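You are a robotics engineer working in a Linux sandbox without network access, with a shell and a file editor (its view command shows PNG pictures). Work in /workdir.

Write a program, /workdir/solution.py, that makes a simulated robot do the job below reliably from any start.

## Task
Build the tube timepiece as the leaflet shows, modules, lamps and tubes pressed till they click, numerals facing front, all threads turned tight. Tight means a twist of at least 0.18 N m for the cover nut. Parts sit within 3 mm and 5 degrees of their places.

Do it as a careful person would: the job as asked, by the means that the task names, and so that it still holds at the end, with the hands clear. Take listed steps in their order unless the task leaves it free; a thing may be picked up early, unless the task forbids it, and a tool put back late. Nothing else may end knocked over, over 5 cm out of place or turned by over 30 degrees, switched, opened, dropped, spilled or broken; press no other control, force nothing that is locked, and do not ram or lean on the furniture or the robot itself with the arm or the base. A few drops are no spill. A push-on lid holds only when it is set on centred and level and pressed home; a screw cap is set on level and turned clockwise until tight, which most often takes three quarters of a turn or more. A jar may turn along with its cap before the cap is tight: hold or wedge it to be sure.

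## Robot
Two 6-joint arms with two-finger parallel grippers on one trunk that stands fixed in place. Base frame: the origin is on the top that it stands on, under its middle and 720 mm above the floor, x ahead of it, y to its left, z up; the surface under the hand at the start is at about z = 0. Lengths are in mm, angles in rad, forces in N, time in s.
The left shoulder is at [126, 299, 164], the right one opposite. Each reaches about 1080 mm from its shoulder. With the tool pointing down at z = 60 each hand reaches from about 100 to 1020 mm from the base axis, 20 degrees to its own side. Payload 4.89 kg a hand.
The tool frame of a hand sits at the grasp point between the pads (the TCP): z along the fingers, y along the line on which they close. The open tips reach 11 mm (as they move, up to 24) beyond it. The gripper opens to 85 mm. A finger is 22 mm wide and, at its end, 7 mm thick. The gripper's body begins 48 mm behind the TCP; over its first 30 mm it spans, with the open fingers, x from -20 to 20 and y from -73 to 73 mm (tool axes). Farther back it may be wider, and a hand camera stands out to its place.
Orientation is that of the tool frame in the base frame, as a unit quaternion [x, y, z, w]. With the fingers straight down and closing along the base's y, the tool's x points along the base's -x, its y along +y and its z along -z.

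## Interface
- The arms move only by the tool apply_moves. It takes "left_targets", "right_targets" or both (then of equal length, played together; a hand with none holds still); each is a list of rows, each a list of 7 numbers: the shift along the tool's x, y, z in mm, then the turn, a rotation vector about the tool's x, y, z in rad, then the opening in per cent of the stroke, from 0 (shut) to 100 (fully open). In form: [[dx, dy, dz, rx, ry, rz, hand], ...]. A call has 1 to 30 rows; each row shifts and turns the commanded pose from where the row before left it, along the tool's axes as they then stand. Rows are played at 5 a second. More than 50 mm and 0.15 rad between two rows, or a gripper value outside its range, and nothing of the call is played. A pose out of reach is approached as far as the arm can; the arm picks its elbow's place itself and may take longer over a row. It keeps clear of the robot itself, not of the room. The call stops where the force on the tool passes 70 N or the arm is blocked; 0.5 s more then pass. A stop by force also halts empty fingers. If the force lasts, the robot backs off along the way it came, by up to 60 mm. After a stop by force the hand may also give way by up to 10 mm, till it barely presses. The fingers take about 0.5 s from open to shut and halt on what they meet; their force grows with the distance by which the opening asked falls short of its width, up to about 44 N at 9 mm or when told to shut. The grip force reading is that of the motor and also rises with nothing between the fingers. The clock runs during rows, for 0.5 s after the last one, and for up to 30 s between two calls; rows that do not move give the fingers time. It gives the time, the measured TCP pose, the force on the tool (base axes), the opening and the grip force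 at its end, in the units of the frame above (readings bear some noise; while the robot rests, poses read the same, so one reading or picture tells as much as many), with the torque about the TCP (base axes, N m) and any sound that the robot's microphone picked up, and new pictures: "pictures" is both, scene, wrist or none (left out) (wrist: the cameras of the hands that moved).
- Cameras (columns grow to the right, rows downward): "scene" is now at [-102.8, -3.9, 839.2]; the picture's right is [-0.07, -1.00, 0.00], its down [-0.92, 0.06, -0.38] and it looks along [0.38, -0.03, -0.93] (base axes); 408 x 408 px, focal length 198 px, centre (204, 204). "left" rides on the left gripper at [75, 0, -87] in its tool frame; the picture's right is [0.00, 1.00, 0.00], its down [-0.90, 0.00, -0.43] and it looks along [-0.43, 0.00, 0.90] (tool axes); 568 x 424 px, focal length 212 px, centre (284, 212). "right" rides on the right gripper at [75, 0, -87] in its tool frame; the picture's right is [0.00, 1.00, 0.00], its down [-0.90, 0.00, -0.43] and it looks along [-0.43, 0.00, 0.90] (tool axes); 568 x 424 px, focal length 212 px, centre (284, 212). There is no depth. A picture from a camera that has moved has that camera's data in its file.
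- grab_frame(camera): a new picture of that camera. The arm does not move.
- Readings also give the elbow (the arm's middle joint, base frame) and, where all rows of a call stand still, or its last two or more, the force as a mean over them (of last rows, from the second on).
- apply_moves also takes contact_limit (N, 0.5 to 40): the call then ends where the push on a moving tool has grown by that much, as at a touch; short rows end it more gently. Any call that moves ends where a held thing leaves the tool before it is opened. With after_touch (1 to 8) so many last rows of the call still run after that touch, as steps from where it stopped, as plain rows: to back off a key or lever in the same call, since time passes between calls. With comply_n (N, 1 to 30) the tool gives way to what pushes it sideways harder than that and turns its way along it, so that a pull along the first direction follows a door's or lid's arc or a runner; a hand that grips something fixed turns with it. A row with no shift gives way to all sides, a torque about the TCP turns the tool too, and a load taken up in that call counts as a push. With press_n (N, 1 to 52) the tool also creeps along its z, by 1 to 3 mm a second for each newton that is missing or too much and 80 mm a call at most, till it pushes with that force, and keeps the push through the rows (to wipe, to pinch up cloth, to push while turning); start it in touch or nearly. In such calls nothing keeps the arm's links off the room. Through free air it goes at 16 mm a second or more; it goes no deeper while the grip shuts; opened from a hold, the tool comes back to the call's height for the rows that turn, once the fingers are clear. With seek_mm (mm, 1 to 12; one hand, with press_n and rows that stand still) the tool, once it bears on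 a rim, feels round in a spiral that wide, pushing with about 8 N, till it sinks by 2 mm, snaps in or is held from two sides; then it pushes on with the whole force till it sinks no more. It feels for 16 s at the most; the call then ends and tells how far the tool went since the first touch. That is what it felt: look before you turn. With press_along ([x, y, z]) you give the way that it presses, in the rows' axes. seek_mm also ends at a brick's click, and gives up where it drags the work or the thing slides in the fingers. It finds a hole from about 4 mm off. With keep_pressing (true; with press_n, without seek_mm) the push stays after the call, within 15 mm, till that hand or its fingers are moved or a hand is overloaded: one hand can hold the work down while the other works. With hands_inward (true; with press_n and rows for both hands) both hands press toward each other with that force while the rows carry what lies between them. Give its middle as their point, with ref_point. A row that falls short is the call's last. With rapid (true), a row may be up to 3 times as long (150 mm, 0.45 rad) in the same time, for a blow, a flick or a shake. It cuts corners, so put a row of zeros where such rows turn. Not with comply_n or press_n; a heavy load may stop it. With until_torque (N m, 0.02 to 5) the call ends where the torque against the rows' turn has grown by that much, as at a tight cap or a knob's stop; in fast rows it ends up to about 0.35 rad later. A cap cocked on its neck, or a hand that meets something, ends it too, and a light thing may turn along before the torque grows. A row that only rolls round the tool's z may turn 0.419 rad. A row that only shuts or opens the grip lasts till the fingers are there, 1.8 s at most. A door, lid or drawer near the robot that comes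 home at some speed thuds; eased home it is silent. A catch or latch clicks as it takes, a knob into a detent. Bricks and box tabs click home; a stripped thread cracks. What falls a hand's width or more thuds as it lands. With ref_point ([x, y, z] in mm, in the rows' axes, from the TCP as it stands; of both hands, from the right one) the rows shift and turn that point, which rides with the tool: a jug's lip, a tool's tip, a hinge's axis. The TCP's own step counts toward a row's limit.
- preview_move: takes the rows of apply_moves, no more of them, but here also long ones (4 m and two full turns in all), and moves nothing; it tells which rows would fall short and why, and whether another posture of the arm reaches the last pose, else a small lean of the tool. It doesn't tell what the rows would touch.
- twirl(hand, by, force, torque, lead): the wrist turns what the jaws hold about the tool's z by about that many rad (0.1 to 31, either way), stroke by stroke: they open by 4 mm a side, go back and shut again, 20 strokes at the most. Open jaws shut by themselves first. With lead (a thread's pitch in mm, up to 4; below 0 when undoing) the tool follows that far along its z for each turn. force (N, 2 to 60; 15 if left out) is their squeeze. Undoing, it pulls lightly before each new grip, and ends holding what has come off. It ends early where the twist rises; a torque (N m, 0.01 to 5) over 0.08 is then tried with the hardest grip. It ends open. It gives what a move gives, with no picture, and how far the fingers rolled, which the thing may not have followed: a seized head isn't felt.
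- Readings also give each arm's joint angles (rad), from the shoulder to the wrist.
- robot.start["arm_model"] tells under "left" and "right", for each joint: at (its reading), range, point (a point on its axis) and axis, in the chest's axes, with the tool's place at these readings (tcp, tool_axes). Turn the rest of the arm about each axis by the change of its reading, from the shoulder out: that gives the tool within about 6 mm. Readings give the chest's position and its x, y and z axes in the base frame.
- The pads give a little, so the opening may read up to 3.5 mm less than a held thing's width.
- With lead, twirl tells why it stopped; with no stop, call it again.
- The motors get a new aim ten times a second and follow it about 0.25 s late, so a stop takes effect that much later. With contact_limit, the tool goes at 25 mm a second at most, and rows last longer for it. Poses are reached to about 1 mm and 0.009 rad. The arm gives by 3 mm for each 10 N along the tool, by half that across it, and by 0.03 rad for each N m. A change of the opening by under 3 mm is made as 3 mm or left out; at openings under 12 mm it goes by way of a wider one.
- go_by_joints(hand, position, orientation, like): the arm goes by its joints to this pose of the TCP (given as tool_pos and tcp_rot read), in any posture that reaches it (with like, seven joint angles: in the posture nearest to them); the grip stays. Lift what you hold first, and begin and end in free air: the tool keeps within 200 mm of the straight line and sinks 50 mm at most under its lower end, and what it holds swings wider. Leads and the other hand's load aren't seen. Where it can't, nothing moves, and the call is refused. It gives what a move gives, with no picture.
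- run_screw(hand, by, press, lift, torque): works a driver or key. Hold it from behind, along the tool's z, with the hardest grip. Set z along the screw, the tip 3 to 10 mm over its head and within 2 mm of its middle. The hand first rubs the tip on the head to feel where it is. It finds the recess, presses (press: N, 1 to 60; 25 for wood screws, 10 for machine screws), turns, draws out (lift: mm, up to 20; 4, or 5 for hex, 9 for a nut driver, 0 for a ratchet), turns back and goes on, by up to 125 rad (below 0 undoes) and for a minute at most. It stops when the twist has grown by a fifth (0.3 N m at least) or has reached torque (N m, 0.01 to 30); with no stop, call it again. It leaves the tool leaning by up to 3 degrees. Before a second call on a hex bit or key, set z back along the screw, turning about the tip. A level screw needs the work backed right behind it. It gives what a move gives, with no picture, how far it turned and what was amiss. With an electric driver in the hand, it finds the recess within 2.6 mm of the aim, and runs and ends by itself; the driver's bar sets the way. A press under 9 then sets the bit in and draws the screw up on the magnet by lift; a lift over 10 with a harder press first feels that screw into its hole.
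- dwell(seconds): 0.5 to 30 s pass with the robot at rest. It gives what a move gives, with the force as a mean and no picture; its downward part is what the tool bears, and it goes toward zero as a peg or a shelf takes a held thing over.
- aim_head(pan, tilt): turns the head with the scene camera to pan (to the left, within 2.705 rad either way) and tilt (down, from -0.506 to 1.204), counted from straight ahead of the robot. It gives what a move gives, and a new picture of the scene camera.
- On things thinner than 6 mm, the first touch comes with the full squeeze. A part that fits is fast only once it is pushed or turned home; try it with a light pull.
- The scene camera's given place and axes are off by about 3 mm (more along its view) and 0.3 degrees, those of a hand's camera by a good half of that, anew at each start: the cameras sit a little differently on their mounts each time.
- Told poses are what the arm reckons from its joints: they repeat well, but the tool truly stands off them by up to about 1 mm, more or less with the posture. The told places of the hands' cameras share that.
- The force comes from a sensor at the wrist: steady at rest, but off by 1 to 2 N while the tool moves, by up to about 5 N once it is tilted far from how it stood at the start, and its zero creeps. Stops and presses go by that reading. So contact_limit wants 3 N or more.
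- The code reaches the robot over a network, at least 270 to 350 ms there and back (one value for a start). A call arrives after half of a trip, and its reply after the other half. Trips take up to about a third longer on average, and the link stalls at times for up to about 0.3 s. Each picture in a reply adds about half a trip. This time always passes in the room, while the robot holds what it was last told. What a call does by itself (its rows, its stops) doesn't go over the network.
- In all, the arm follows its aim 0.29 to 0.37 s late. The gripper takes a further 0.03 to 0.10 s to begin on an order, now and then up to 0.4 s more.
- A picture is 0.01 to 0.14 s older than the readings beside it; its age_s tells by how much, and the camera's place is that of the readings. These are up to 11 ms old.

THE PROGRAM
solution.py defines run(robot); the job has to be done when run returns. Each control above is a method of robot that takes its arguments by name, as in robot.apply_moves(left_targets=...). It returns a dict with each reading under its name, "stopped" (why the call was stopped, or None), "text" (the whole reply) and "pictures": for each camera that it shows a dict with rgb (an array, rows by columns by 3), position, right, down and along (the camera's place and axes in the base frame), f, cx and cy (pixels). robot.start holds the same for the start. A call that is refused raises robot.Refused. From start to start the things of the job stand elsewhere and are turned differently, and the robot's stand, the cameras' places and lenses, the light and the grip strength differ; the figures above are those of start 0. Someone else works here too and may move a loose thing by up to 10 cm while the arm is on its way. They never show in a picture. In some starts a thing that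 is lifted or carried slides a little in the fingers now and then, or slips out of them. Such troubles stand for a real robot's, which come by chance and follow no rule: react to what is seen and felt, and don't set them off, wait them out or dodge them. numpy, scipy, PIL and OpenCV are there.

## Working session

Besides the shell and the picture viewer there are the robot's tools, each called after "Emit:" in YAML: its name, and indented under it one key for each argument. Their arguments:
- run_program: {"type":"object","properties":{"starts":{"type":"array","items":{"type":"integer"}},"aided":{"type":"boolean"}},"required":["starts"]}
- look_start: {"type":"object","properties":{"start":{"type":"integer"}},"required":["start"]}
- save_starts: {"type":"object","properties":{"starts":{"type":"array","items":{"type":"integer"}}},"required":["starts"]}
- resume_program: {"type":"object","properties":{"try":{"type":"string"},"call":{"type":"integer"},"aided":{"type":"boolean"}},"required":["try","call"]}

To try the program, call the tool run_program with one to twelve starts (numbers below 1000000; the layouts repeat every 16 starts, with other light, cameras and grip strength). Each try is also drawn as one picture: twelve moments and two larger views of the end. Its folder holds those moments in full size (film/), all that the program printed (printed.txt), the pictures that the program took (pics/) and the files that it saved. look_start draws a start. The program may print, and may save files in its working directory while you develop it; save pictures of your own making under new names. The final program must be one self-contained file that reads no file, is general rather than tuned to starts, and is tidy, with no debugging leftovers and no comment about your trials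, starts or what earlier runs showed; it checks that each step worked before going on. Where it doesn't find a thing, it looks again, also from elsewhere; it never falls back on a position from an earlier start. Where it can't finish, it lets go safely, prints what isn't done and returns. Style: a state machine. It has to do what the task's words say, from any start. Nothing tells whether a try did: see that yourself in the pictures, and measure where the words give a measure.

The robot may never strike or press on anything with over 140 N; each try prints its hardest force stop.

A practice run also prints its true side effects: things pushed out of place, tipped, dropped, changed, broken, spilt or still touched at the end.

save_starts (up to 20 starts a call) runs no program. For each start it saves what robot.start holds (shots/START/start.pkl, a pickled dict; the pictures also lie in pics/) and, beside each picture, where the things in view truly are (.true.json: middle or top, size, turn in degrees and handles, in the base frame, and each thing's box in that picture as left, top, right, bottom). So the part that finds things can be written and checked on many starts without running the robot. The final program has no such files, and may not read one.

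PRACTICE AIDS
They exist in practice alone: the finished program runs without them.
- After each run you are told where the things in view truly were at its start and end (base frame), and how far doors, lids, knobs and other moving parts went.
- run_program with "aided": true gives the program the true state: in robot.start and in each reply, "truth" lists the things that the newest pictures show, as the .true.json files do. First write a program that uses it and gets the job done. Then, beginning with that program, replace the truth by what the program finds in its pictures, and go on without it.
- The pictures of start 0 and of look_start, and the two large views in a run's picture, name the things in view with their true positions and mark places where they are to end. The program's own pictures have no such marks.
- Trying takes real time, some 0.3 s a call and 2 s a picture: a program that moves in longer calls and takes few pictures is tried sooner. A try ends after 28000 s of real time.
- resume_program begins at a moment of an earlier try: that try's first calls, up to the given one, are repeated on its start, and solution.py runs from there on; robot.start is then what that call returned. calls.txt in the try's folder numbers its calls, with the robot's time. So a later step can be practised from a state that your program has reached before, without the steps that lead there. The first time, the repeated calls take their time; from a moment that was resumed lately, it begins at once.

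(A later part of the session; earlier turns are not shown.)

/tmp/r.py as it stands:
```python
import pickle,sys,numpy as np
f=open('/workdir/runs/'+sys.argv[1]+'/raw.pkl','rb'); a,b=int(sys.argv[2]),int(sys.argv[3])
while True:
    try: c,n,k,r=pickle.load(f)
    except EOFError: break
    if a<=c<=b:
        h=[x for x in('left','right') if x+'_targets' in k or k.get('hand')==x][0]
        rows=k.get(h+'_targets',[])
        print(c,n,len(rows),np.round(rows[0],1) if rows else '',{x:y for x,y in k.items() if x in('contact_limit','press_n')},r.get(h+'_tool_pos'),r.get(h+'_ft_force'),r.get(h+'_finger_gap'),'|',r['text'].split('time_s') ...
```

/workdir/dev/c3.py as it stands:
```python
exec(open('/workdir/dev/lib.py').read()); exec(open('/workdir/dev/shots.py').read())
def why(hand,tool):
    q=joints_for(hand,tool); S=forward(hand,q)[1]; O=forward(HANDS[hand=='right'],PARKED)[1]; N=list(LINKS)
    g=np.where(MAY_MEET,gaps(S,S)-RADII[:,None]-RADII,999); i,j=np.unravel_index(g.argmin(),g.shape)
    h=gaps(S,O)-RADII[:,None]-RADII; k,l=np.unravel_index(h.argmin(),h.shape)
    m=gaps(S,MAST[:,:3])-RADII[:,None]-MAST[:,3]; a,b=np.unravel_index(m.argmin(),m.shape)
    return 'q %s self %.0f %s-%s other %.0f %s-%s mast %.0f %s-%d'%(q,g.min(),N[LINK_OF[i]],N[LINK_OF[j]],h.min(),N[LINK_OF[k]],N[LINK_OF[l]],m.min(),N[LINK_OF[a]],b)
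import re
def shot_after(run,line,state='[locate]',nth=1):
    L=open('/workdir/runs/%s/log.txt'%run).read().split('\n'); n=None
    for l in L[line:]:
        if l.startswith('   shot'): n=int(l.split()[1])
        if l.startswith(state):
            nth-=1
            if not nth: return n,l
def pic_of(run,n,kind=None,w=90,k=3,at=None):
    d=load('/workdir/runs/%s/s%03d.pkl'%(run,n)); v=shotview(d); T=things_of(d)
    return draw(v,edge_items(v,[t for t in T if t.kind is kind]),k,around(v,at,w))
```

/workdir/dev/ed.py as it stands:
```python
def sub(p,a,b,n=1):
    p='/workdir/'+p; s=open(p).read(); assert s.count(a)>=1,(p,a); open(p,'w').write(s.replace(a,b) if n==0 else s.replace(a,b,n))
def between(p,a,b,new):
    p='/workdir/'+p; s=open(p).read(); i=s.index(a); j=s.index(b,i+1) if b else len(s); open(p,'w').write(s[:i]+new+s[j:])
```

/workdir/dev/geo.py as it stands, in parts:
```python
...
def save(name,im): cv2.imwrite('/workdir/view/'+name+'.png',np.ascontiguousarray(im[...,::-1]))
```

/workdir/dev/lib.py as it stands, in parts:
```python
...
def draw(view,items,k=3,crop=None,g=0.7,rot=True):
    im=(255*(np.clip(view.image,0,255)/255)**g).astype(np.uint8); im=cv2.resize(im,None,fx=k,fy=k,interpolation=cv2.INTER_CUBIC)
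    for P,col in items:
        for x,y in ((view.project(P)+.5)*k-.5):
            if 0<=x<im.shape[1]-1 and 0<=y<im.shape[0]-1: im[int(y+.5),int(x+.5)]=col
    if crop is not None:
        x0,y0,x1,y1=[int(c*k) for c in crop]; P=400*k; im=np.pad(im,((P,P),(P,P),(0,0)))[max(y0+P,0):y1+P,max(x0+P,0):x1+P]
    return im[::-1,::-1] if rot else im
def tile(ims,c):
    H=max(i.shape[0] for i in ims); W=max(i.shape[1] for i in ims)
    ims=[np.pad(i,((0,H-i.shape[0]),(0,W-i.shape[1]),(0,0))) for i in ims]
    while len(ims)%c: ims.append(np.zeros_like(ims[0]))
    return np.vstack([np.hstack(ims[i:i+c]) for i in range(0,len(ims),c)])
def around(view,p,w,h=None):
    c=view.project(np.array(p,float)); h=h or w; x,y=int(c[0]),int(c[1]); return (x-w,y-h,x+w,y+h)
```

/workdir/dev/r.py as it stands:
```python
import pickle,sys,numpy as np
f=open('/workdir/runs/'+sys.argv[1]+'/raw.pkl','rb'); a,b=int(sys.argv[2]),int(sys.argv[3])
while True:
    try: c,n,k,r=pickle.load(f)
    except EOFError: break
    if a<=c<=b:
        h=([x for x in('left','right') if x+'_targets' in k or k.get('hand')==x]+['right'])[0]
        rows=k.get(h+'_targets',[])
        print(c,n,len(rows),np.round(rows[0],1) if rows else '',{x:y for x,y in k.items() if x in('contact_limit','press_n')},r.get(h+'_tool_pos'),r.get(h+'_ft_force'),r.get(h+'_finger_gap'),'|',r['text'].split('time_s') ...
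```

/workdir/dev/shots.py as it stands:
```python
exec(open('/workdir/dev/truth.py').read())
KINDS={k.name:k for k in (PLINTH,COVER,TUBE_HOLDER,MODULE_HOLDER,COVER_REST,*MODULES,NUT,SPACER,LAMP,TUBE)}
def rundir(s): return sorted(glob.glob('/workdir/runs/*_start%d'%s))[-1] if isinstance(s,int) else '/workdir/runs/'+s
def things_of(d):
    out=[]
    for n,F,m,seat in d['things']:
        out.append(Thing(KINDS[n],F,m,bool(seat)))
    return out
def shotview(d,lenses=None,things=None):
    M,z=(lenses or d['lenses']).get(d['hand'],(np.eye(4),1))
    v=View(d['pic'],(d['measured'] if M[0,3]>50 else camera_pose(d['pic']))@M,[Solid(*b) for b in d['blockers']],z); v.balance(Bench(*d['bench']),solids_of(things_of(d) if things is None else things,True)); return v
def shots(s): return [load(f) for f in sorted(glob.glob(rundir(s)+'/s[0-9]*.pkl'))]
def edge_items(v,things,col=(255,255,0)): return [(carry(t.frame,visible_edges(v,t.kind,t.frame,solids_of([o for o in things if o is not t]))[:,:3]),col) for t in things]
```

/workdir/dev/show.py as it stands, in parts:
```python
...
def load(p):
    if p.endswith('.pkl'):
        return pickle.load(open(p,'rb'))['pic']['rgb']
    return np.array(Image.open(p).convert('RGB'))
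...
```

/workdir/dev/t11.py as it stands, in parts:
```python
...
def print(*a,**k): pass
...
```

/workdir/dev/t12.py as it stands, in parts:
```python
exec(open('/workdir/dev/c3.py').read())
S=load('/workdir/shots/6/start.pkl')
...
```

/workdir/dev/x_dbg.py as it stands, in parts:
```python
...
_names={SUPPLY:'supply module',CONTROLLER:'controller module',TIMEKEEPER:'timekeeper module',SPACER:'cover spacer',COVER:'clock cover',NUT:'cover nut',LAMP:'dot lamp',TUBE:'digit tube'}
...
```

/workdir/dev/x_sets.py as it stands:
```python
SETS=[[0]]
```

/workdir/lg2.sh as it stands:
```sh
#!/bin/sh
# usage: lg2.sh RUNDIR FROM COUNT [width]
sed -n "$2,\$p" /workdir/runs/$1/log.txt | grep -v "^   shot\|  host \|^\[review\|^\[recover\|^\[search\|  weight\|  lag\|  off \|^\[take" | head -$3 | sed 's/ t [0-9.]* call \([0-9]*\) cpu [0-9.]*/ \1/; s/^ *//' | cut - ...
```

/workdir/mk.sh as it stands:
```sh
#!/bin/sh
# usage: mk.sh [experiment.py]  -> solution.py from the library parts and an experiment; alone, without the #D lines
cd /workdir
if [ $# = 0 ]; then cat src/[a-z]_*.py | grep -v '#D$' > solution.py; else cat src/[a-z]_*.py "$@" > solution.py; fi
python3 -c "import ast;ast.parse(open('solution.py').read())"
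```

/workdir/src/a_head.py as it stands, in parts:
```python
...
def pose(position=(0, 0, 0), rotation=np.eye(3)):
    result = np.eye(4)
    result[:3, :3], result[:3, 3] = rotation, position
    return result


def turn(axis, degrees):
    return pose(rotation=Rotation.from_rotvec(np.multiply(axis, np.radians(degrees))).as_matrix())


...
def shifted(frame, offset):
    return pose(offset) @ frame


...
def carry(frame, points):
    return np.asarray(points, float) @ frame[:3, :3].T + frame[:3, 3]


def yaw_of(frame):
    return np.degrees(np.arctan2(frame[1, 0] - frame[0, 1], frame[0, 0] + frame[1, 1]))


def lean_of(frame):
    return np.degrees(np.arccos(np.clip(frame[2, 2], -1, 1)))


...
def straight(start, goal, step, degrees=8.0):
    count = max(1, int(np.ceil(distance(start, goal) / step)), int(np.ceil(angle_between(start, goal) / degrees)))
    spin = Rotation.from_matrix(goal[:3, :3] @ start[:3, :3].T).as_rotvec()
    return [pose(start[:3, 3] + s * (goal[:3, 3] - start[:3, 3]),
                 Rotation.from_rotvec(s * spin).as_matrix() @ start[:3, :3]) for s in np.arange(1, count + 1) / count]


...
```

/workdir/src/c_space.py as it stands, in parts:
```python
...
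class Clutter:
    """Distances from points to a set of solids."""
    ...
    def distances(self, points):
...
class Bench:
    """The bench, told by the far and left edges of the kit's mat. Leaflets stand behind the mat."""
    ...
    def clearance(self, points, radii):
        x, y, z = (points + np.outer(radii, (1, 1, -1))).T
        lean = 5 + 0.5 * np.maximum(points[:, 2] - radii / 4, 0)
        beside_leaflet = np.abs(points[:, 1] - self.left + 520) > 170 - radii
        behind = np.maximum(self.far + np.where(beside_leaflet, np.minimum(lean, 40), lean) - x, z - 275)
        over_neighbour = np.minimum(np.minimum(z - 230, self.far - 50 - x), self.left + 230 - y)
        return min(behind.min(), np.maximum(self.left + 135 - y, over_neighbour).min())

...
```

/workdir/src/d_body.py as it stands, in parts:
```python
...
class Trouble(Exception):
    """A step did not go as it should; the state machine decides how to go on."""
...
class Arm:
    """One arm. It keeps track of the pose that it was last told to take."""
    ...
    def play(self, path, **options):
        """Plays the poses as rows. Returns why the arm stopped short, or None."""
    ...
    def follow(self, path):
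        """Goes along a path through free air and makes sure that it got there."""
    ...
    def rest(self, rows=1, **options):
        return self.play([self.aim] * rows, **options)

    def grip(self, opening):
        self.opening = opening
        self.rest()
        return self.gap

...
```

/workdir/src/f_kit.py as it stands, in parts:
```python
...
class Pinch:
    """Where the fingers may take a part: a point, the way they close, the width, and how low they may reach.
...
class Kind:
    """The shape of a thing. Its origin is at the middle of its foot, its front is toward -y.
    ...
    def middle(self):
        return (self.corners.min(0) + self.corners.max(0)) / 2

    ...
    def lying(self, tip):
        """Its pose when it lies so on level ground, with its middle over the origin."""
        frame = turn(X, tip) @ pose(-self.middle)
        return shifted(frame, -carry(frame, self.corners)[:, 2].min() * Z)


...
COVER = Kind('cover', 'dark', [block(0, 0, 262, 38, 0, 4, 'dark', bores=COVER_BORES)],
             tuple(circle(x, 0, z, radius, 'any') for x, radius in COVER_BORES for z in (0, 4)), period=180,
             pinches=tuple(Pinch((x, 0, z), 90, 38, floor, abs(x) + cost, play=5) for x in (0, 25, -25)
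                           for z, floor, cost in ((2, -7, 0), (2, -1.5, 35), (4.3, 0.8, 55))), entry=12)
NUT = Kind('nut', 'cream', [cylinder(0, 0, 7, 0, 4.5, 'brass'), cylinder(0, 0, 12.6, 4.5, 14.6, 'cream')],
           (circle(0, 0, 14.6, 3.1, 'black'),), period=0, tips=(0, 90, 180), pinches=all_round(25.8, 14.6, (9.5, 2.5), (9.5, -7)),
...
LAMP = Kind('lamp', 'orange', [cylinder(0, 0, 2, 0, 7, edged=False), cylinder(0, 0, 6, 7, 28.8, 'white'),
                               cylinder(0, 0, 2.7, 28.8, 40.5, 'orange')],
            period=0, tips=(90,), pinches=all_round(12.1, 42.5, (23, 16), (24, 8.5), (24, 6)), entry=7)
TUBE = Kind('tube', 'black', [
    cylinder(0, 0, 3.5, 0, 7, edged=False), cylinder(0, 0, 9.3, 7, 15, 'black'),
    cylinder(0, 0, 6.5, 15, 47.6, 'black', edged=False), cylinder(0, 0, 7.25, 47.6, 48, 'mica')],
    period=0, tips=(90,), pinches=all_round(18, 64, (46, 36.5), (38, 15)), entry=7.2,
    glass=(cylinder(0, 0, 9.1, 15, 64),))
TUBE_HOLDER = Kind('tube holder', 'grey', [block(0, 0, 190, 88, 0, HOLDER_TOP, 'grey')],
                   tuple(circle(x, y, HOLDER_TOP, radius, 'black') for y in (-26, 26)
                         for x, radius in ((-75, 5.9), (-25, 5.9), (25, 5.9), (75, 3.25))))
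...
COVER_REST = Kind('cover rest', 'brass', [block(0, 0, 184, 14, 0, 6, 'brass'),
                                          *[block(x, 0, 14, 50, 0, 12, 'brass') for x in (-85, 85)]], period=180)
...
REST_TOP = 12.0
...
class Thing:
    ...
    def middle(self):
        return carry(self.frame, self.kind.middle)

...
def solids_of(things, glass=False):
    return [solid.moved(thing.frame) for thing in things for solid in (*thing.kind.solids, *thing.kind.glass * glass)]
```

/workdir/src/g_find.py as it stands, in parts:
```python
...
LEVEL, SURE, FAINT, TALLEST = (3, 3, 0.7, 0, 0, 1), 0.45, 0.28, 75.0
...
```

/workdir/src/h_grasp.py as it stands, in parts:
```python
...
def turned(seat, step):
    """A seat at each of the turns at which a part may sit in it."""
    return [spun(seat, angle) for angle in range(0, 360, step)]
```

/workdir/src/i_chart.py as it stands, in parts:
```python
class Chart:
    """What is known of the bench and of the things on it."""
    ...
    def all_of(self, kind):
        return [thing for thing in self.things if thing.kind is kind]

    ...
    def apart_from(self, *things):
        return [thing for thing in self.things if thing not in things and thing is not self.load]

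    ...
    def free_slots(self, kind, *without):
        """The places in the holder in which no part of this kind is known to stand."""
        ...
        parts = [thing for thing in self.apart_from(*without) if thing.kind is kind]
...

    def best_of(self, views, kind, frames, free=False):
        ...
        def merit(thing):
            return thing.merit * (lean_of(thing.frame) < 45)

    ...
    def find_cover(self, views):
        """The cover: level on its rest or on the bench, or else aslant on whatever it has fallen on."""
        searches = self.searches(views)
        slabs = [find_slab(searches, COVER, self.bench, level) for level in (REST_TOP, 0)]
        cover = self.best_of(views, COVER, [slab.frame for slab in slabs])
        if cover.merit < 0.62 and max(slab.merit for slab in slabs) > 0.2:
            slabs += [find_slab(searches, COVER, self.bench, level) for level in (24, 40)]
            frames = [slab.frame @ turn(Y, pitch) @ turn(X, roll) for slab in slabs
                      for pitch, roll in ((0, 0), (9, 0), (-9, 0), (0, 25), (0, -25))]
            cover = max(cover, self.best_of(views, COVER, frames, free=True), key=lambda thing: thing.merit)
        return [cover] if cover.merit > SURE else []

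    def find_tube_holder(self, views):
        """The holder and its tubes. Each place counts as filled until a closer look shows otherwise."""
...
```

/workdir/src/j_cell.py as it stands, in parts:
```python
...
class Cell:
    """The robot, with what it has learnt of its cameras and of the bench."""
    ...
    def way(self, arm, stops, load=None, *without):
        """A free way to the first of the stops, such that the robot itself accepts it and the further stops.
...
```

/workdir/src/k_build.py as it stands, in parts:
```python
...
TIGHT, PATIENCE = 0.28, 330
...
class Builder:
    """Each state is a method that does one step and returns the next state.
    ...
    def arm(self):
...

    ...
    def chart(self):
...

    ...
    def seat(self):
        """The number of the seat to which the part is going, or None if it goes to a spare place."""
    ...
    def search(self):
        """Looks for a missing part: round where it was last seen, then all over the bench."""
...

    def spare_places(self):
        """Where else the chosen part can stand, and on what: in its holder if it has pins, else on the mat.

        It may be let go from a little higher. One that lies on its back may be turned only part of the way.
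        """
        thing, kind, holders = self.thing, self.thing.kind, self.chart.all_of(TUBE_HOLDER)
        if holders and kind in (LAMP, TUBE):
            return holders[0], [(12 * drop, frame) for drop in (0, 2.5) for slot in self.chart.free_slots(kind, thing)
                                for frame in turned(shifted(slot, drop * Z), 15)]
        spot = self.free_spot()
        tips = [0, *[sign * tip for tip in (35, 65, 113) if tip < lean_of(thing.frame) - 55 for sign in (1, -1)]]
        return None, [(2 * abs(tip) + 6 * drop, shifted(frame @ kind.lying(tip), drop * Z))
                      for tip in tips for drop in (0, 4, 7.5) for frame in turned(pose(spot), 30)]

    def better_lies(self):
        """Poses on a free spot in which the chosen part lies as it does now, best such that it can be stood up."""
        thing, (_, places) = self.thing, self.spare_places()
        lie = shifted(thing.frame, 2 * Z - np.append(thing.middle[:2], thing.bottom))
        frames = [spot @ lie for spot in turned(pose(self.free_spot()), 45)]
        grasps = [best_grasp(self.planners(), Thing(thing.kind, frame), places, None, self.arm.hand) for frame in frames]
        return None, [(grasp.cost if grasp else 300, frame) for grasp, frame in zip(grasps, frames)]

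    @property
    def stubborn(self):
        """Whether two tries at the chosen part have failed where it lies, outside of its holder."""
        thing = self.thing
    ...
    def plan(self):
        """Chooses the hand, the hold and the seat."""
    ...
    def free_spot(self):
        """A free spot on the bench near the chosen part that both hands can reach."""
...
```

```bash
cd /workdir && python3 dev/r.py 058_start119 283 302 230 | cut -c1-170; n=$(grep -n "left the tool" runs/058_start119/log.txt | head -1 | cut -d: -f1); sed -n "$n,+24p" runs/058_start119/log.txt | cut -c1-130 | grep -v "lamp"; cat > dev/t10.py <<'EOF'
exec(open('/workdir/dev/c3.py').read())
ims=[]
for n in (49,50,51,52):
    d=load('/workdir/runs/058_start119/s%03d.pkl'%n); v=shotview(d)
    print(n,[(t['name'][:12],t['centre'],t['yaw'],t['tilt']) for t in d['truth'] if 'clock' in t['name']])
    ims.append(draw(v,edge_items(v,[t for t in things_of(d) if t.kind in (COVER,)]),1))
save('t10',tile(ims,2))
EOF
python3 dev/t10.py
```

```text
283 preview_move 22 [-0.1  0.  -0.2  0.   0.   0.1 81.9] {} None None None | every row is in reach
284 apply_moves 30 [-0.1  0.  -0.2  0.   0.   0.1 81.9] {} [243.0, 46.4, 113.8] [-1.0, -0.3, -0.5] 70.0 | 
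285 apply_moves 9 [ 0.1 -0.1 -0.2 -0.  -0.   0.1 81.9] {} [242.6, 45.7, 115.5] [-1.2, 0.3, -0.4] 70.0 | 
286 go_by_joints 0  {} [242.8, 45.9, 114.6] [-1.5, 0.0, -0.6] 70.0 | 
287 preview_move 11 [-39.7   2.5   0.7  -0.    0.    0.   81.9] {} None None None | every row is in reach
288 apply_moves 1 [ 0.   0.  31.  -0.   0.   0.  81.9] {} [242.7, 46.4, 84.5] [-1.0, -0.3, 0.0] 70.0 | 
289 go_by_joints 0  {} [242.6, 46.3, 84.4] [-1.2, -0.7, 0.1] 70.0 | 
290 apply_moves 6 [ 0.   0.   4.  -0.   0.   0.  81.9] {'contact_limit': 6} [242.7, 46.1, 60.1] [-1.3, 0.5, -0.2] 70.0 | 
291 apply_moves 1 [ 0.  0.  0. -0.  0.  0.  0.] {} [243.4, 46.0, 60.5] [-0.1, 0.4, 2.3] 4.0 | 
292 apply_moves 3 [ 0.  0. -3. -0.  0.  0.  0.] {'contact_limit': 12} [243.1, 45.7, 68.8] [-0.7, 0.8, -1.1] 4.0 | 
293 apply_moves 2 [  0.   0. -23.  -0.   0.   0.   0.] {} [243.2, 46.1, 114.8] [-0.7, 0.1, -0.9] 4.0 | 
294 preview_move 11 [-39.7   2.5   0.7  -0.    0.    0.    0. ] {} None None None | every row is in reach
295 apply_moves 18 [-19.9   1.3   0.4  -0.    0.    0.    0. ] {} [249.8, -187.8, 83.4] [-0.7, -0.3, -0.2] 4.0 | 
296 go_by_joints 0  {} [249.8, -187.8, 83.5] [-0.5, -0.1, -0.2] 4.0 | 
297 apply_moves 12 [ 0.  -0.   3.9  0.   0.   0.   0. ] {'contact_limit': 5} [249.7, -187.7, 37.2] [-1.0, -0.2, 0.0] 4.0 | 
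298 apply_moves 11 [-0.   0.   1.5  0.   0.  -0.   0. ] {'contact_limit': 4.0} [250.0, -187.5, 33.6] [-1.3, 0.3, 0.0] 4.0 | 
299 apply_moves 1 [ 0.   0.   0.   0.   0.  -0.  16.5] {} [249.8, -187.5, 33.5] [0.0, -0.2, -0.4] 14.0 | 
300 apply_moves 2 [  0.1  -0.  -27.7  -0.   -0.   -0.   16.5] {} [249.7, -188.9, 89.0] [-1.0, 0.2, -0.5] 14.0 | 
301 go_by_joints 0  {} [249.9, -188.8, 89.0] [-1.3, 0.2, -0.5] 14.0 | 
302 preview_move 2 [ 3.2 -0.2 12.  -0.  -0.   0.  16.5] {} None None None | every row is in reach
      ! apply_moves 263 stopped in row 26 (right hand): the held thing left the tool; the commanded pose is now the measured one [
bring: the right arm stopped short: stopped in row 26 (right hand): the held thing left the tool; the commanded pose is now the me
[recover] t 501.8 call 266 cpu 0.0 
   shot 44 right t 505.9 [201.  44. 146.] yaw 90 lean 0
      host 0.71 [ 0.12 -0.01 -0.28] -0.0 afresh
[review] t 505.9 call 270 cpu 0.8 
   shot 45 right t 511.1 [227.  18. 184.] yaw 90 lean 0
[search] t 511.1 call 274 cpu 4.4 
   shot 46 right t 519.8 [242.  42. 108.] yaw 90 lean 1
   shot 47 right t 526.6 [246.  47. 108.] yaw -165 lean 1
      again 0.76
[locate] t 526.6 call 282 cpu 6.1 cover [242.01  45.8   42.27] y81 t19 m0.76
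[plan] t 526.6 call 282 cpu 0.0 right seat 5 cost 4 lean 19/0 open 51
[plan_detour] t 526.6 call 282 cpu 0.7 right seat 5 cost 4 lean 19/0 open 51
[plan_rough] t 526.6 call 282 cpu 8.1 right seat None cost 350 lean 0/0 open 70
      weight 1.2
[take] t 562.4 call 293 cpu 0.0 
[set_down] t 573.8 call 298 cpu 0.0 
   shot 48 right t 581.8 [ 249. -185.   77.] yaw -75 lean 1
   shot 49 right t 588.6 [ 247. -190.   77.] yaw 30 lean 1
      again 0.12
[locate] t 588.6 call 309 cpu 3.6 cover [ 249.37 -187.94   10.38] y81 t19 m0.76
   shot 50 right t 596.3 [ 243. -190.  139.] yaw 15 lean 0
49 [('clock plinth', [207.0, 20.0, 26.0], 2.0, 0), ('clock cover', [247.0, -179.0, 19.0], 105.0, 90)]
50 [('clock plinth', [207.0, 20.0, 26.0], 2.0, 0), ('clock cover', [247.0, -179.0, 19.0], 105.0, 90)]
51 [('clock plinth', [207.0, 20.0, 26.0], 2.0, 0), ('clock cover', [247.0, -179.0, 19.0], 105.0, 90)]
52 [('clock plinth', [207.0, 20.0, 26.0], 2.0, 0), ('clock cover', [247.0, -179.0, 19.0], 105.0, 90)]
```

View /workdir/view/t10.png

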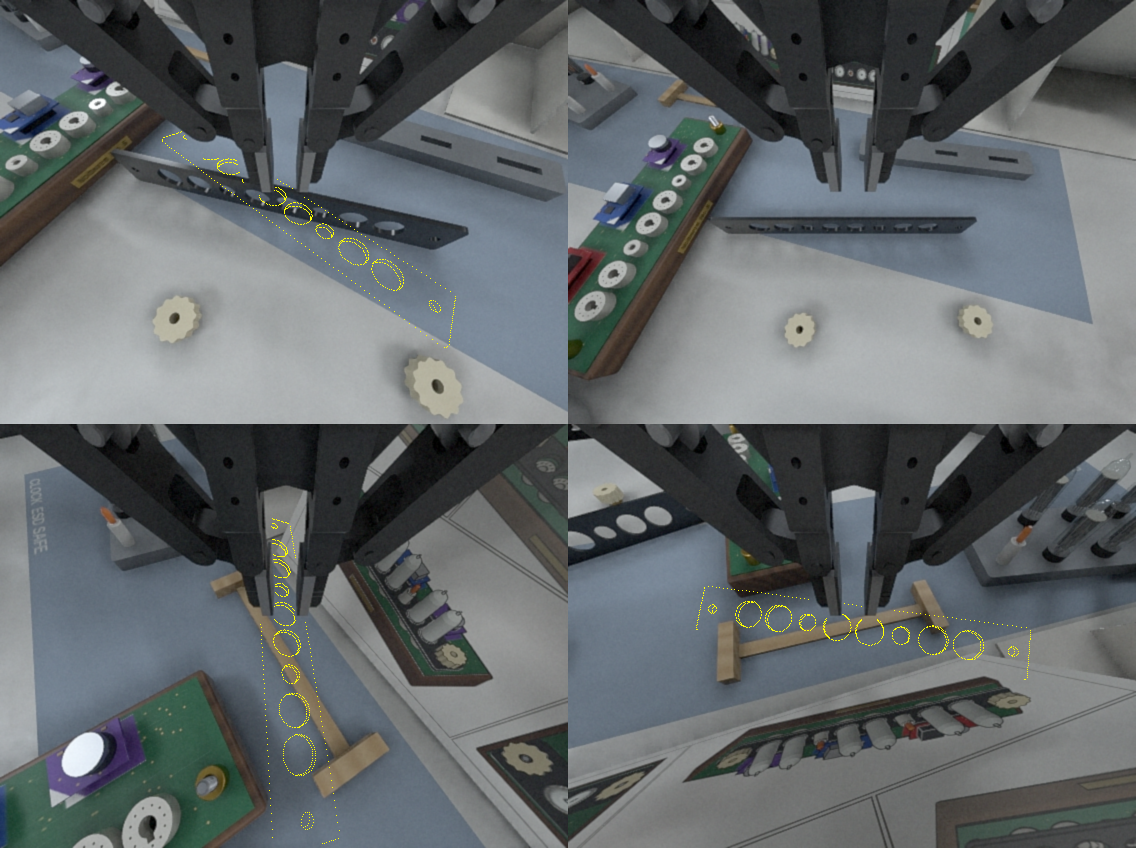

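```bash
cd /workdir && cat dev/x_drop.py; cat dev/x_sets.py | cut -c1-200; cat dev/rs.py; ls runs | cut -c1-3 | uniq -c | tr '\n' ' '; ls runs/*/s000.pkl | cut -c6-8 | uniq -c | tr '\n' ' '
```

```text
_done=set(); _rng=[None]
_travel=Cell.travel
def travel(self,arm,*stops):
    b=_builder[0]; c=self.chart
    if not(c and c.load and len(stops)>1 and len(b.open) not in _done): return _travel(self,arm,*stops)
    path=self.way(arm,stops,c.load_points)
    path=[tool for start, goal in zip([arm.aim, *path], path) for tool in straight(start, goal, 23.5, 8.1)]
    if len(path)<4: return arm.follow(path)
    _done.add(len(b.open)); k=int(_rng[0].integers(0,len(path)-2))
    if k>24: arm.play(path[:k-20]); path=path[k-20:]; k=20
    rows=arm.rows(path[:k+3])
    for r in rows[arm.hand+'_targets'][k:]: r[6]=min((b.grasp.pinch.width+14)/0.85,100)
    arm.reply=arm.robot.apply_moves(**rows); arm.aim=path[k+2]; arm.grip(0); b.patience+=20
    raise Trouble('DROP %s at %s'%(c.load.kind.name,path[k+1][:3,3].round()))
Cell.travel=travel
_attempt=Builder.attempt
def attempt(self,state,otherwise=None):
    if _rng[0] is None:
        _rng[0]=np.random.default_rng(int(self.cell.robot.start['pictures']['scene']['rgb'].sum()))
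        self.open=SETS[int(_rng[0].integers(len(SETS)))][:]; print('OPEN',self.open)
    r=_attempt(self,state,otherwise)
    if otherwise and self.patience<100 and self.open:
        print('GIVEUP',self.kind.name)
        for s in (self.carry_away,self.put_down): _attempt(self,s)
        self.open.pop(0); self.patience=PATIENCE; self.failed=[]; self.thing=self.thing if self.thing in self.chart.things else self.chart.plinth
        return self.choose
    return r
Builder.attempt=attempt
_shoot2=Cell.shoot; _seen=[None]
def shoot2(self):
    s=_shoot2(self); b=_builder[0]
    if _truth[0] and b.open and not self.chart.load and not self.chart.floor:
        T=[(t['centre'],t['tilt']) for t in _truth[0] if t['name']==_names[b.kind] and all(np.linalg.norm(t['centre']-u.middle)>6 for u in self.chart.all_of(b.kind))]
        if T and T!=_seen[0]: print('      UNCHARTED',b.kind.name,T); _seen[0]=T
    return s
Cell.shoot=shoot2
SETS=[[0]]
# usage: rs.py RUNDIR CALL [state] [extra.py] -> solution.py resuming from the last snapshot at or before CALL
import sys,pickle,base64,os
d='/workdir/runs/'+sys.argv[1]; want=int(sys.argv[2]); rest=sys.argv[3:]; extra=[a for a in rest if a.endswith('.py')]; names=[a for a in rest if not a.endswith('.py')]
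f=open(d+'/states.pkl','rb'); best=None
while True:
    try: s=pickle.load(f)
    except EOFError: break
    if s[0]<=want and (not names or s[1]==names[0]): best=s
open('/workdir/dev/x_snap.py','w').write('\nSNAP=%r\n'%base64.b64encode(pickle.dumps(best)))
os.system('cd /workdir && ./mk.sh dev/x_dbg.py dev/x_snap.py '+' '.join(extra)); print('resume',sys.argv[1],'call',best[0],best[1])
      1 041       1 042       1 043       1 044      10 045       8 046      12 047      12 048      10 049       4 050      12 051      12 052       1 056       1 057      12 058      10 045       8 046       4 050      12 051      11 052       1 057      12 058 
```

```bash
cd /workdir && n=$(grep -n "does not go home" runs/058_start122/log.txt | head -1 | cut -d: -f1); ./lg2.sh 058_start122 $((n-22)) 42 130
```

```text
again 0.85
[locate] 578 lamp [183.96 679.15   7.  ] y0 t0 m0.85
[plan] 578 left seat 8 cost 22 lean 0/0 open 25
hover 0.9038942204706 [ 0.23 -0.07  0.  ] 0.0
TRUE dot lamp off(tool) [-0.2 -0.9 -0.6] dyaw -115 tilt 1/1
load 0.77 0.13 [ 0.48 -0.21  0.02] [-0.  0.  0.] gap 12.1
TRUE dot lamp off(tool) [-0.7  0.1 -1.5] dyaw -115 tilt 1/1
load 0.74 0.10 [ 0.14  0.06 -0.01] [-0.  0. -0.] gap 12.1
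miss 0.22 [174.38 248.45   0.34] 5.21
peck 0 touch 1.6 height 1.6 [-0.4  0.2  0.7] [] [ 0.56 -0.24]
press 18 height 1.4 [-1.9  1.3  8.6] []
press 25 height 1.4 [-3.3  2.  12.2] []
press 32 height 1.4 [-2.9  2.5 12.5] []
press 39 height 1.4 [-3.2  2.3 12.6] []
press 46 height 1.4 [-2.9  2.2 12.4] []
press_home: the lamp does not go home
[back_out] 606 
TRUE dot lamp off(tool) [-0.9 -0.3 -1.7] dyaw -114 tilt 0/1
load 0.70 0.10 [ 0.09  0.06 -0.01] [-0.   0.1 -0. ] gap 12.1
miss 2.08 [176.47 246.52   0.42] 5.86
TRUE dot lamp off(tool) [-0.6 -0.1 -0.7] dyaw -115 tilt 1/1
load 0.81 0.11 [ 0.16  0.08 -0.01] [-0.  0. -0.] gap 12.1
miss 0.93 [176.04 246.44   0.26] 5.93
TRUE dot lamp off(tool) [-0.7 -0.2 -0.7] dyaw -115 tilt 1/1
load 0.72 0.12 [ 0.16  0.09 -0.01] [-0.   0.1  0. ] gap 12.1
miss 0.34 [176.09 246.37   0.22] 5.92
peck 1 touch 1.9 height 1.9 [0.2 0.3 1.2] [] [ 0.42 -0.04]
press 18 height 1.6 [-1.   3.1 17. ] []
! apply_moves 618 None ['snap']
press 25 height 0.7 [-3.   2.2 21.5] ['snap']
[check] 622 
[locate] 622 tube [157.63 746.47   7.  ] y-115 t0 m0.00
mark 0.94 at 202
[read_tube] 626 tube [158.25 746.26   7.  ] y-157 t0 m0.00
[plan] 626 left seat 15 cost 6 lean 0/0 open 31
hover 0.7447309182350816 [-0.16  0.41  0.  ] 0.0
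TRUE digit tube off(tool) [-0.1  0.6  0.3] dyaw 2 tilt 0/0
load 0.47 0.43 [-0.08 -0.06 -0.03] [ 0. -0.  0.] gap 18.0
TRUE digit tube off(tool) [-0.6  0.5 -0.3] dyaw 2 tilt 0/0
load 0.65 0.44 [-0.09 -0.04 -0.03] [-0. -0.  0.] gap 18.0
miss 0.41 [176.05 245.68  -0.02] 6.04
TRUE digit tube off(tool) [-0.6  0.5 -0.3] dyaw 2 tilt 0/0
```

```bash
cd /workdir && python3 dev/r.py 058_start122 594 606 400 | cut -c1-330;  python3 dev/r.py 058_start122 614 619 400 | cut -c1-330
```

```text
594 apply_moves 1 [ 0.  0.  0. -0. -0.  0.  0.] {} [138.6, 226.5, 124.0] [0.2, 0.0, 0.0] 12.1 | 
595 apply_moves 6 [-0.1 -0.1  7.  -0.   0.   0.   0. ] {'contact_limit': 6} [138.2, 226.2, 82.1] [-0.6, 0.3, 0.0] 12.1 | 
596 go_by_joints 0  {} [138.1, 226.2, 82.1] [-0.9, 0.6, 0.1] 12.1 | 
597 apply_moves 1 [ 0.  0. -0. -0. -0.  0.  0.] {} [138.1, 226.2, 82.1] [-0.7, 0.2, 0.2] 12.1 | 
598 apply_moves 10 [-0.  -0.   1.4 -0.  -0.   0.   0. ] {'contact_limit': 4.0} [138.4, 225.7, 71.1] [-0.4, 0.2, 0.7] 12.1 | 
599 apply_moves 5 [-0.  0. -0. -0. -0.  0.  0.] {'press_n': 18} [138.6, 225.6, 70.9] [-1.9, 1.3, 8.6] 12.1 | 
600 apply_moves 5 [-0.  0.  0. -0. -0.  0.  0.] {'press_n': 25} [138.6, 225.5, 70.9] [-3.3, 2.0, 12.2] 12.1 | 
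601 apply_moves 5 [-0.5 -0.6 -0.  -0.  -0.   0.   0. ] {'press_n': 32} [138.6, 225.5, 70.9] [-2.9, 2.5, 12.5] 12.1 | 
602 apply_moves 5 [-0.4 -0.7 -0.  -0.  -0.   0.   0. ] {'press_n': 39} [138.6, 225.5, 70.9] [-3.2, 2.3, 12.6] 12.1 | 
603 apply_moves 5 [-0.4 -0.7 -0.  -0.  -0.   0.   0. ] {'press_n': 46} [138.6, 225.5, 70.9] [-2.9, 2.2, 12.4] 12.1 | 
604 apply_moves 2 [ 1.7  2.6 -4.3 -0.  -0.   0.   0. ] {} [139.4, 224.8, 71.5] [-4.7, 1.5, 2.4] 12.1 | 
605 apply_moves 2 [ 0.5  0.9 -0.6 -0.  -0.   0.   0. ] {} [140.1, 224.6, 71.3] [-4.3, 2.1, 2.2] 12.1 | 
606 apply_moves 7 [ 0.   0.  -1.5 -0.  -0.   0.   0. ] {'contact_limit': 3.5} [141.7, 223.5, 82.2] [-0.3, 0.3, -1.0] 12.1 | 
614 go_by_joints 0  {} [140.3, 222.6, 80.9] [-0.6, 0.5, 0.1] 12.1 | 
615 apply_moves 1 [0. 0. 0. 0. 0. 0. 0.] {} [140.3, 222.5, 80.9] [-0.5, 0.2, 0.3] 12.1 | 
616 apply_moves 9 [-0.   0.   1.4  0.   0.   0.   0. ] {'contact_limit': 4.0} [140.5, 222.8, 71.3] [0.2, 0.3, 1.2] 12.1 | 
617 apply_moves 5 [0. 0. 0. 0. 0. 0. 0.] {'press_n': 18} [140.7, 222.5, 71.0] [-1.0, 3.1, 17.0] 12.1 | 
618 apply_moves 5 [ 0.  -0.7  0.   0.   0.   0.   0. ] {'press_n': 25} [140.6, 223.0, 70.1] [-3.0, 2.2, 21.5] 12.1 | 
619 apply_moves 2 [ 0.6  0.8 -7.5  0.   0.   0.   0. ] {} [140.7, 223.1, 70.1] [-0.3, 0.2, 0.8] 12.1 | 
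```

```bash
cd /workdir && for f in runs/04[5-9]*/ runs/05[0-8]*/; do l=$f/log.txt; [ -f $l ] || l=$f/printed.txt; if grep -q "left the tool" $l 2>/dev/null; then n=$(grep -n "left the tool" $l | head -1 | cut -d: -f1); echo "$f $(head -$n $l | grep "^\[locate\|^\[read_tube" | tail -1 | awk '{print $8}') $(grep -c '^\[check' $l) $(grep -c DROP $l) $(grep 'Not done' $l | cut -c1-30)"; fi; done; grep -l "DROP" runs/*/log.txt | cut -c6-8 | uniq -c; grep -H "DROP cover" runs/*/log.txt | cut -c6-80
```

```text
runs/046_start45/ cover 16 0 
runs/046_start47/ nut 7 0 Not done: nut, lamp, lamp, tub
runs/051_start100/ tube 15 0 Not done: tube
runs/051_start96/ spacer 7 0 Not done: nut, lamp, lamp, tub
runs/058_start119/ cover 5 0 Not done: cover, nut, nut, lam
      4 050
```

```bash
cd /workdir && echo survey; grep -h "^\[survey" runs/0[45]*/log.txt | grep -o "cover \[[^;]*" | grep -o "m[01]\.[0-9]*" | sort | uniq -c | awk '{printf "%s:%s ",$2,$1}'; echo; echo locate; grep -h "^\[locate.* cover \[" runs/0[45]*/log.txt | grep -o "m[01]\.[0-9]*$" | sort | uniq -c | awk '{printf "%s:%s ",$2,$1}'; echo; grep -h "PAINTS = " -A16 src/e_see.py | cut -c1-150
```

```text
survey
m0.55:1 m0.57:1 m0.62:1 m0.63:3 m0.64:2 m0.65:2 m0.67:2 m0.68:1 m0.69:3 m0.70:5 m0.71:6 m0.72:6 m0.73:7 m0.74:1 m0.75:4 m0.76:4 m0.77:2 m0.78:1 m0.79:2 m0.80:2 m0.81:1 
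locate
m0.45:7 m0.47:2 m0.48:1 m0.54:3 m0.55:1 m0.59:2 m0.62:1 m0.66:3 m0.67:3 m0.68:3 m0.69:2 m0.70:6 m0.71:3 m0.72:2 m0.73:2 m0.74:4 m0.75:5 m0.76:9 m0.77:3 m0.78:1 m0.79:1 m0.80:1 m0.81:2 m0.82:1 
PAINTS = {
    'any': Paint(),
    'white': Paint(saturation=(-1, 0.11), brightness=(-0.55, 9), tint=LIGHTER),
    'grey': Paint(saturation=(-1, 0.115), brightness=(-1.25, -0.2)),
    'mica': Paint(saturation=(-1, 0.13), brightness=(-0.9, 9)),
    'metal': Paint(saturation=(-1, 0.13), brightness=(-1.4, 9)),
    'dark': Paint(saturation=(-1, 0.3), brightness=(-9, -1.15)),
    'black': Paint(brightness=(-9, -1.0), tint=DARKER),
    'red': Paint((-16, 25), (0.3, 9), tint=(0.7, -0.7, -0.5)),
    'purple': Paint((48, 88), (0.28, 9), tint=(0.3, -1.1, 0.6)),
    'blue': Paint((104, 142), (0.38, 9), tint=(-0.9, -0.2, 0.8)),
    'green': Paint((-172, -135), (0.35, 9), tint=(-0.9, 0.9, -0.2)),
    'orange': Paint((-50, -18), (0.26, 9), (-1.1, 9), (0.9, -0.2, -0.8)),
    'brass': Paint((-92, -54), (0.24, 9), tint=(0.7, 0.3, -1.1)),
    'wood': Paint((-70, 15), (0.08, 0.6)),
    'cream': Paint((-100, -55), (0.1, 0.25), (-0.6, 9), (1.0, 0.5, -1.2))}
MAT_TONE, BENCH_TONE = np.array([-0.12, 0.12, -0.3]), np.array([-0.01, -0.01, 0.13])
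```

```bash
cd /workdir && python3 - <<'EOF'
exec(open('/workdir/dev/ed.py').read())
between('src/f_kit.py',"             pinches=tuple(Pinch((x, 0, z), 90, 38","NUT = Kind(",'''             pinches=(*[Pinch((x, 0, z), 90, 38, floor, abs(x) + cost, abs(x) < 30, play=5) for x in range(-125, 126, 25)
                        for z, floor, cost in ((2, -7, 0), (2, -1.5, 35), (4.3, 0.8, 55))],
                      *[Pinch((x, 13 * side, 2), -90 * side, 4, -99, 40 + abs(x), False, 90, play=30)
                        for x in range(-125, 126, 25) for side in (1, -1)]), entry=12)
''')
between('src/k_build.py','    def spare_places(self):','    def better_lies','''    def spare_places(self):
        """Where else the chosen part can stand, and on what: in its holder if it has pins, else on the mat.

        It may be let go from a little higher. One that lies on its back or stands on its edge may be turned only
        so far that it topples. The cover may also go back on its rest.
        """
        thing, kind, holders = self.thing, self.thing.kind, self.chart.all_of(TUBE_HOLDER)
        if holders and kind in (LAMP, TUBE):
            return holders[0], [(12 * drop, frame) for drop in (0, 2.5) for slot in self.chart.free_slots(kind, thing)
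                                for frame in turned(shifted(slot, drop * Z), 15)]
        spots, tips = turned(pose(self.free_spot()), 30), [tip for tip in (35, 65, 113) if tip < lean_of(thing.frame) - 55]
        tips = [0, 74, 106, 180] if kind is COVER else [0, *tips]
        places = [(30 + 2 * abs(tip) + 6 * drop, shifted(spot @ kind.lying(tip), drop * Z))
                  for tip in {*tips, *np.negative(tips)} for drop in (0, 4, 7.5) for spot in spots]
        rests = [shifted(rest.frame, REST_TOP * Z) for rest in self.chart.all_of(COVER_REST) if kind is COVER]
        return None, [(0, frame) for rest in rests for frame in turned(rest, 180)] + self.roomy(places)

    def roomy(self, places):
        """Those places at which the chosen part keeps clear of other things, the dearer the less it does."""
        clutter = Clutter(solids_of(self.chart.apart_from(self.thing), glass=True))
        bodies = [carry(frame, self.thing.kind.points) for _, frame in places]
        rooms = [min(clutter.distances(body).min(), self.chart.bench.clearance(body, 0 * body[:, 0])) for body in bodies]
        return [(cost + 3 * max(25 - room, 0), frame) for (cost, frame), room in zip(places, rooms) if room > 3]

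''')
sub('src/k_build.py','''        return None, [(grasp.cost if grasp else 300, frame) for grasp, frame in zip(grasps, frames)]''','''        return None, self.roomy([(grasp.cost if grasp else 300, frame) for grasp, frame in zip(grasps, frames)])''')
EOF
grep -n "def wrap" -B12 -A28 src/a_head.py | sed -n 1,60p
```

```text
46-def carry(frame, points):
47-    return np.asarray(points, float) @ frame[:3, :3].T + frame[:3, 3]
48-
49-
50-def yaw_of(frame):
51-    return np.degrees(np.arctan2(frame[1, 0] - frame[0, 1], frame[0, 0] + frame[1, 1]))
52-
53-
54-def lean_of(frame):
55-    return np.degrees(np.arccos(np.clip(frame[2, 2], -1, 1)))
56-
57-
58:def wrap(degrees, period=360):
59-    return (degrees + period / 2) % period - period / 2
60-
61-
62-def angle_between(a, b):
63-    return np.degrees(np.arccos(np.clip((np.trace(a[:3, :3].T @ b[:3, :3]) - 1) / 2, -1, 1)))
64-
65-
66-def distance(a, b):
67-    return np.linalg.norm(a[:3, 3] - b[:3, 3])
68-
69-
70-def straight(start, goal, step, degrees=8.0):
71-    count = max(1, int(np.ceil(distance(start, goal) / step)), int(np.ceil(angle_between(start, goal) / degrees)))
72-    spin = Rotation.from_matrix(goal[:3, :3] @ start[:3, :3].T).as_rotvec()
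73-    return [pose(start[:3, 3] + s * (goal[:3, 3] - start[:3, 3]),
74-                 Rotation.from_rotvec(s * spin).as_matrix() @ start[:3, :3]) for s in np.arange(1, count + 1) / count]
75-
76-
77-DOWN = turn(Y, 180)
```

```bash
cd /workdir && cat > dev/t10.py <<'EOF'
exec(open('/workdir/dev/c3.py').read())
ims=[]
for n,at in ((43,(398,58,14)),(46,(242,45,42)),(48,(247,-179,19)),(52,(247,-179,19))):
    d=load('/workdir/runs/058_start119/s%03d.pkl'%n); v=shotview(d)
    ims.append(draw(v,[],2,around(v,at,190,80),g=0.45))
save('t10',tile(ims,2))
EOF
python3 dev/t10.py
```

```text
(no output)
```

View /workdir/view/t10.png

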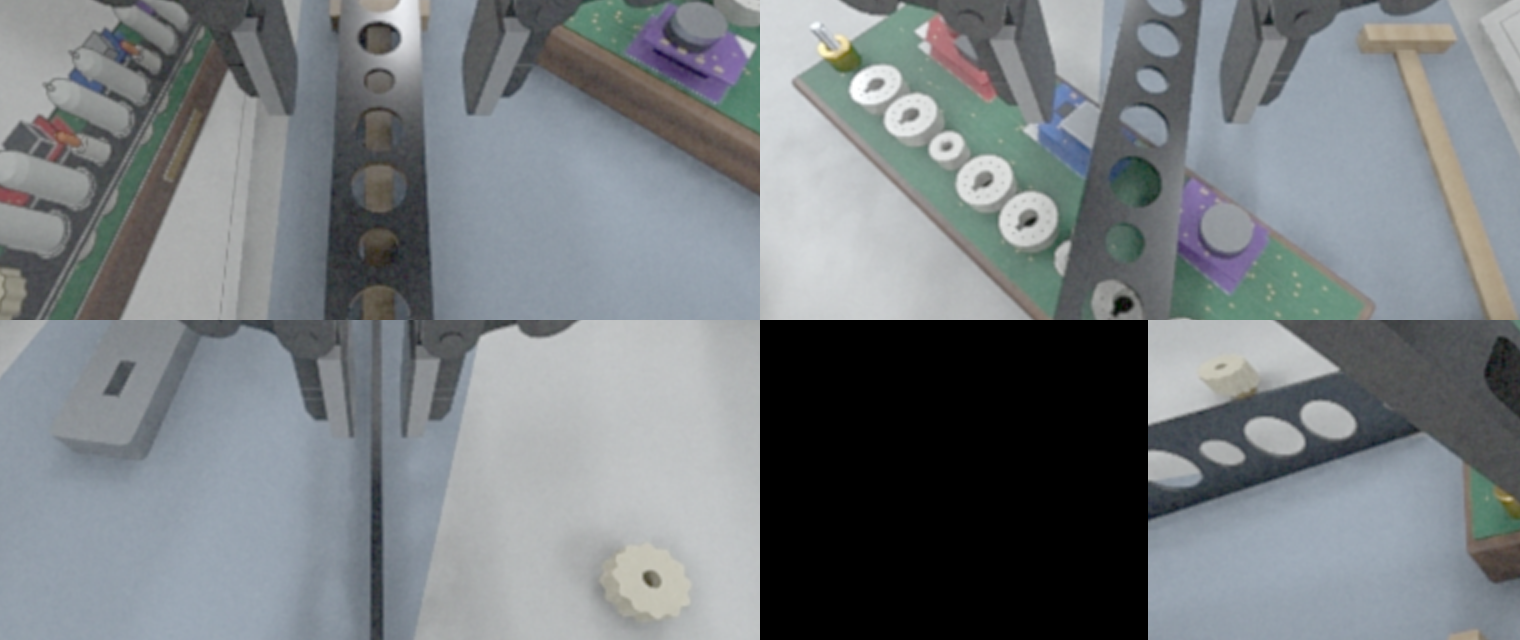

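```bash
cd /workdir && python3 - <<'EOF'
exec(open('/workdir/dev/ed.py').read())
sub('src/k_build.py','''        spots, tips = turned(pose(self.free_spot()), 30), [tip for tip in (35, 65, 113) if tip < lean_of(thing.frame) - 55]
        tips = [0, 74, 106, 180] if kind is COVER else [0, *tips]
        places = [(30 + 2 * abs(tip) + 6 * drop, shifted(spot @ kind.lying(tip), drop * Z))
                  for tip in {*tips, *np.negative(tips)} for drop in (0, 4, 7.5) for spot in spots]
''','''        spots, lean = turned(pose(self.free_spot()), 30), lean_of(thing.frame)
        tips = [74] * (lean > 55) if kind is COVER else [tip for tip in (35, 65, 113) if tip < lean - 55]
        places = [(30 + 2 * abs(tip) + 6 * drop, shifted(spot @ kind.lying(tip), drop * Z))
                  for tip in (0, *tips, *np.negative(tips)) for drop in (0, 4, 7.5) for spot in spots]
''')
sub('src/i_chart.py','''            return thing.merit * (lean_of(thing.frame) < 45)''','''            return thing.merit * (lean_of(thing.frame) < 105)''')
sub('src/i_chart.py','''            frames = [slab.frame @ turn(Y, pitch) @ turn(X, roll) for slab in slabs
                      for pitch, roll in ((0, 0), (9, 0), (-9, 0), (0, 25), (0, -25))]''','''            tilts = [turn(Y, pitch) for pitch in (0, 9, -9, 18, -18)] + [turn(X, roll) for roll in (25, -25, 55, -55, 90, -90)]
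            frames = [slab.frame @ tilt for slab in slabs for tilt in tilts]''')
sub('src/i_chart.py','''        return [cover] if cover.merit > SURE else []

    def find_tube''','''        print('      cover %.2f'%cover.merit,cover.middle.round(),'y%.0f t%.0f'%(yaw_of(cover.frame),lean_of(cover.frame)))  #D
        return [cover] if cover.merit > 0.52 else []

    def find_tube''')
sub('src/d_body.py','''        try:
            short = re.search(r'fall short: row (\\d+)', self.robot.preview_move(**self.rows(stops))['text'])''','''        try:
            short = stops and re.search(r'fall short: row (\\d+)', self.robot.preview_move(**self.rows(stops))['text'])''')
EOF
cat > dev/x_cdrop.py <<'EOF'

_drops={}; _rng=[None]
_travel=Cell.travel
def travel(self,arm,*stops):
    b=_builder[0]; c=self.chart; key=len(b.open)
    if not(c and c.load and len(stops)>1 and b.seat is not None and _drops.get(key,0)<DROPS.get(c.load.kind,0)): return _travel(self,arm,*stops)
    path=self.way(arm,stops,c.load_points)
    path=[tool for start, goal in zip([arm.aim, *path], path) for tool in straight(start, goal, 23.5, 8.1)]
    if len(path)<4: return arm.follow(path)
    _drops[key]=_drops.get(key,0)+1; k=int(_rng[0].integers(int(LATE*len(path)),len(path)))
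    path=path+[path[-1]]*3
    if k>24: arm.play(path[:k-20]); path=path[k-20:]; k=20
    rows=arm.rows(path[:k+3])
    for r in rows[arm.hand+'_targets'][k:]: r[6]=min((b.grasp.pinch.width+14)/0.85,100)
    arm.reply=arm.robot.apply_moves(**rows); arm.aim=path[k+2]; arm.grip(0); b.patience=PATIENCE; b.failed=[]
    raise Trouble('DROP %s at %s'%(c.load.kind.name,path[k+1][:3,3].round()))
Cell.travel=travel
_attempt=Builder.attempt
def attempt(self,state,otherwise=None):
    if _rng[0] is None:
        _rng[0]=np.random.default_rng(int(self.cell.robot.start['pictures']['scene']['rgb'].sum()))
        self.open=SETS[int(_rng[0].integers(len(SETS)))][:]; print('OPEN',self.open)
    r=_attempt(self,state,otherwise)
    if otherwise and self.patience<60 and self.open:
        print('GIVEUP',self.kind.name)
        for s in (self.carry_away,self.put_down): _attempt(self,s)
        self.open.pop(0); self.patience=PATIENCE; self.failed=[]; self.thing=self.thing if self.thing in self.chart.things else self.chart.plinth
        return self.choose
    return r
Builder.attempt=attempt
_shoot2=Cell.shoot; _seen=[None]
def shoot2(self):
    s=_shoot2(self); b=_builder[0]
    if _truth[0] and b.open and not self.chart.load and not self.chart.floor:
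        T=[(t['centre'],t['yaw'],t['tilt']) for t in _truth[0] if t['name']==_names[b.kind] and all(np.linalg.norm(t['centre']-u.middle)>6 for u in self.chart.all_of(b.kind))]
        if T and T!=_seen[0]: print('      UNCHARTED',b.kind.name,T); _seen[0]=T
    return s
Cell.shoot=shoot2
EOF
echo "SETS=[[0,1,2,3,4,5]]; DROPS={COVER:4}; LATE=0.35" > dev/x_sets.py; ./mk.sh dev/x_dbg.py dev/x_cdrop.py dev/x_sets.py
cat > dev/t10.py <<'EOF'
exec(open('/workdir/dev/c3.py').read())
import time
for ns in ((48,49),(50,),(46,47)):
    ds=[load('/workdir/runs/058_start119/s%03d.pkl'%n) for n in ns]
    c=Chart(Bench(*ds[0]['bench'])); c.things=[t for t in things_of(ds[0]) if t.kind is not COVER]; t0=time.time()
    r=c.find_cover([shotview(d) for d in ds]); print(ns,'%.1f s'%(time.time()-t0))
    if r and len(ns)>1:
        b=Builder.__new__(Builder); b.cell=Cell.__new__(Cell); b.cell.chart=c; c.floor=0; c.things+=r; b.thing=r[0]; b.open=list(range(5,16)); b.failed=[]
        b.cell.parked={'left'}; b.cell.shunned=[]; b.cell.arm=Arm.__new__(Arm); b.cell.arm.hand='right'; t0=time.time()
        s=b.plan(); s=s() if s.__name__!='fetch' else s; G=b.grasp; print(s.__name__,G.hand,G.pinch,G.cost,G.seat[:3,3],lean_of(G.seat),'%.1f s'%(time.time()-t0))
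EOF
python3 dev/t10.py
```

```text
      cover 0.40 [ 413. -247.   41.] y162 t68
(48, 49) 2.0 s
      cover 0.68 [420.  87.  -3.] y95 t104
(50,) 6.1 s
      cover 0.76 [243.  46.  44.] y81 t19
(46, 47) 10.2 sTraceback (most recent call last):
  File "/workdir/dev/t10.py", line 10, in <module>
    s=b.plan(); s=s() if s.__name__!='fetch' else s; G=b.grasp; print(s.__name__,G.hand,G.pinch,G.cost,G.seat[:3,3],lean_of(G.seat),'%.1f s'%(time.time()-t0))
                  ~^^
  File "/workdir/src/k_build.py", line 274, in plan_detour
    (plinth, seats), (host, places) = self.open_seats(), self.spare_places()
                                                         ~~~~~~~~~~~~~~~~~^^
  File "/workdir/src/k_build.py", line 213, in spare_places
    tips = [74] * (lean > 55) if kind is COVER else [tip for tip in (35, 65, 113) if tip < lean - 55]
           ~~~~~^~~~~~~~~~~~~
TypeError: can't multiply sequence by non-int of type 'numpy.bool'
```

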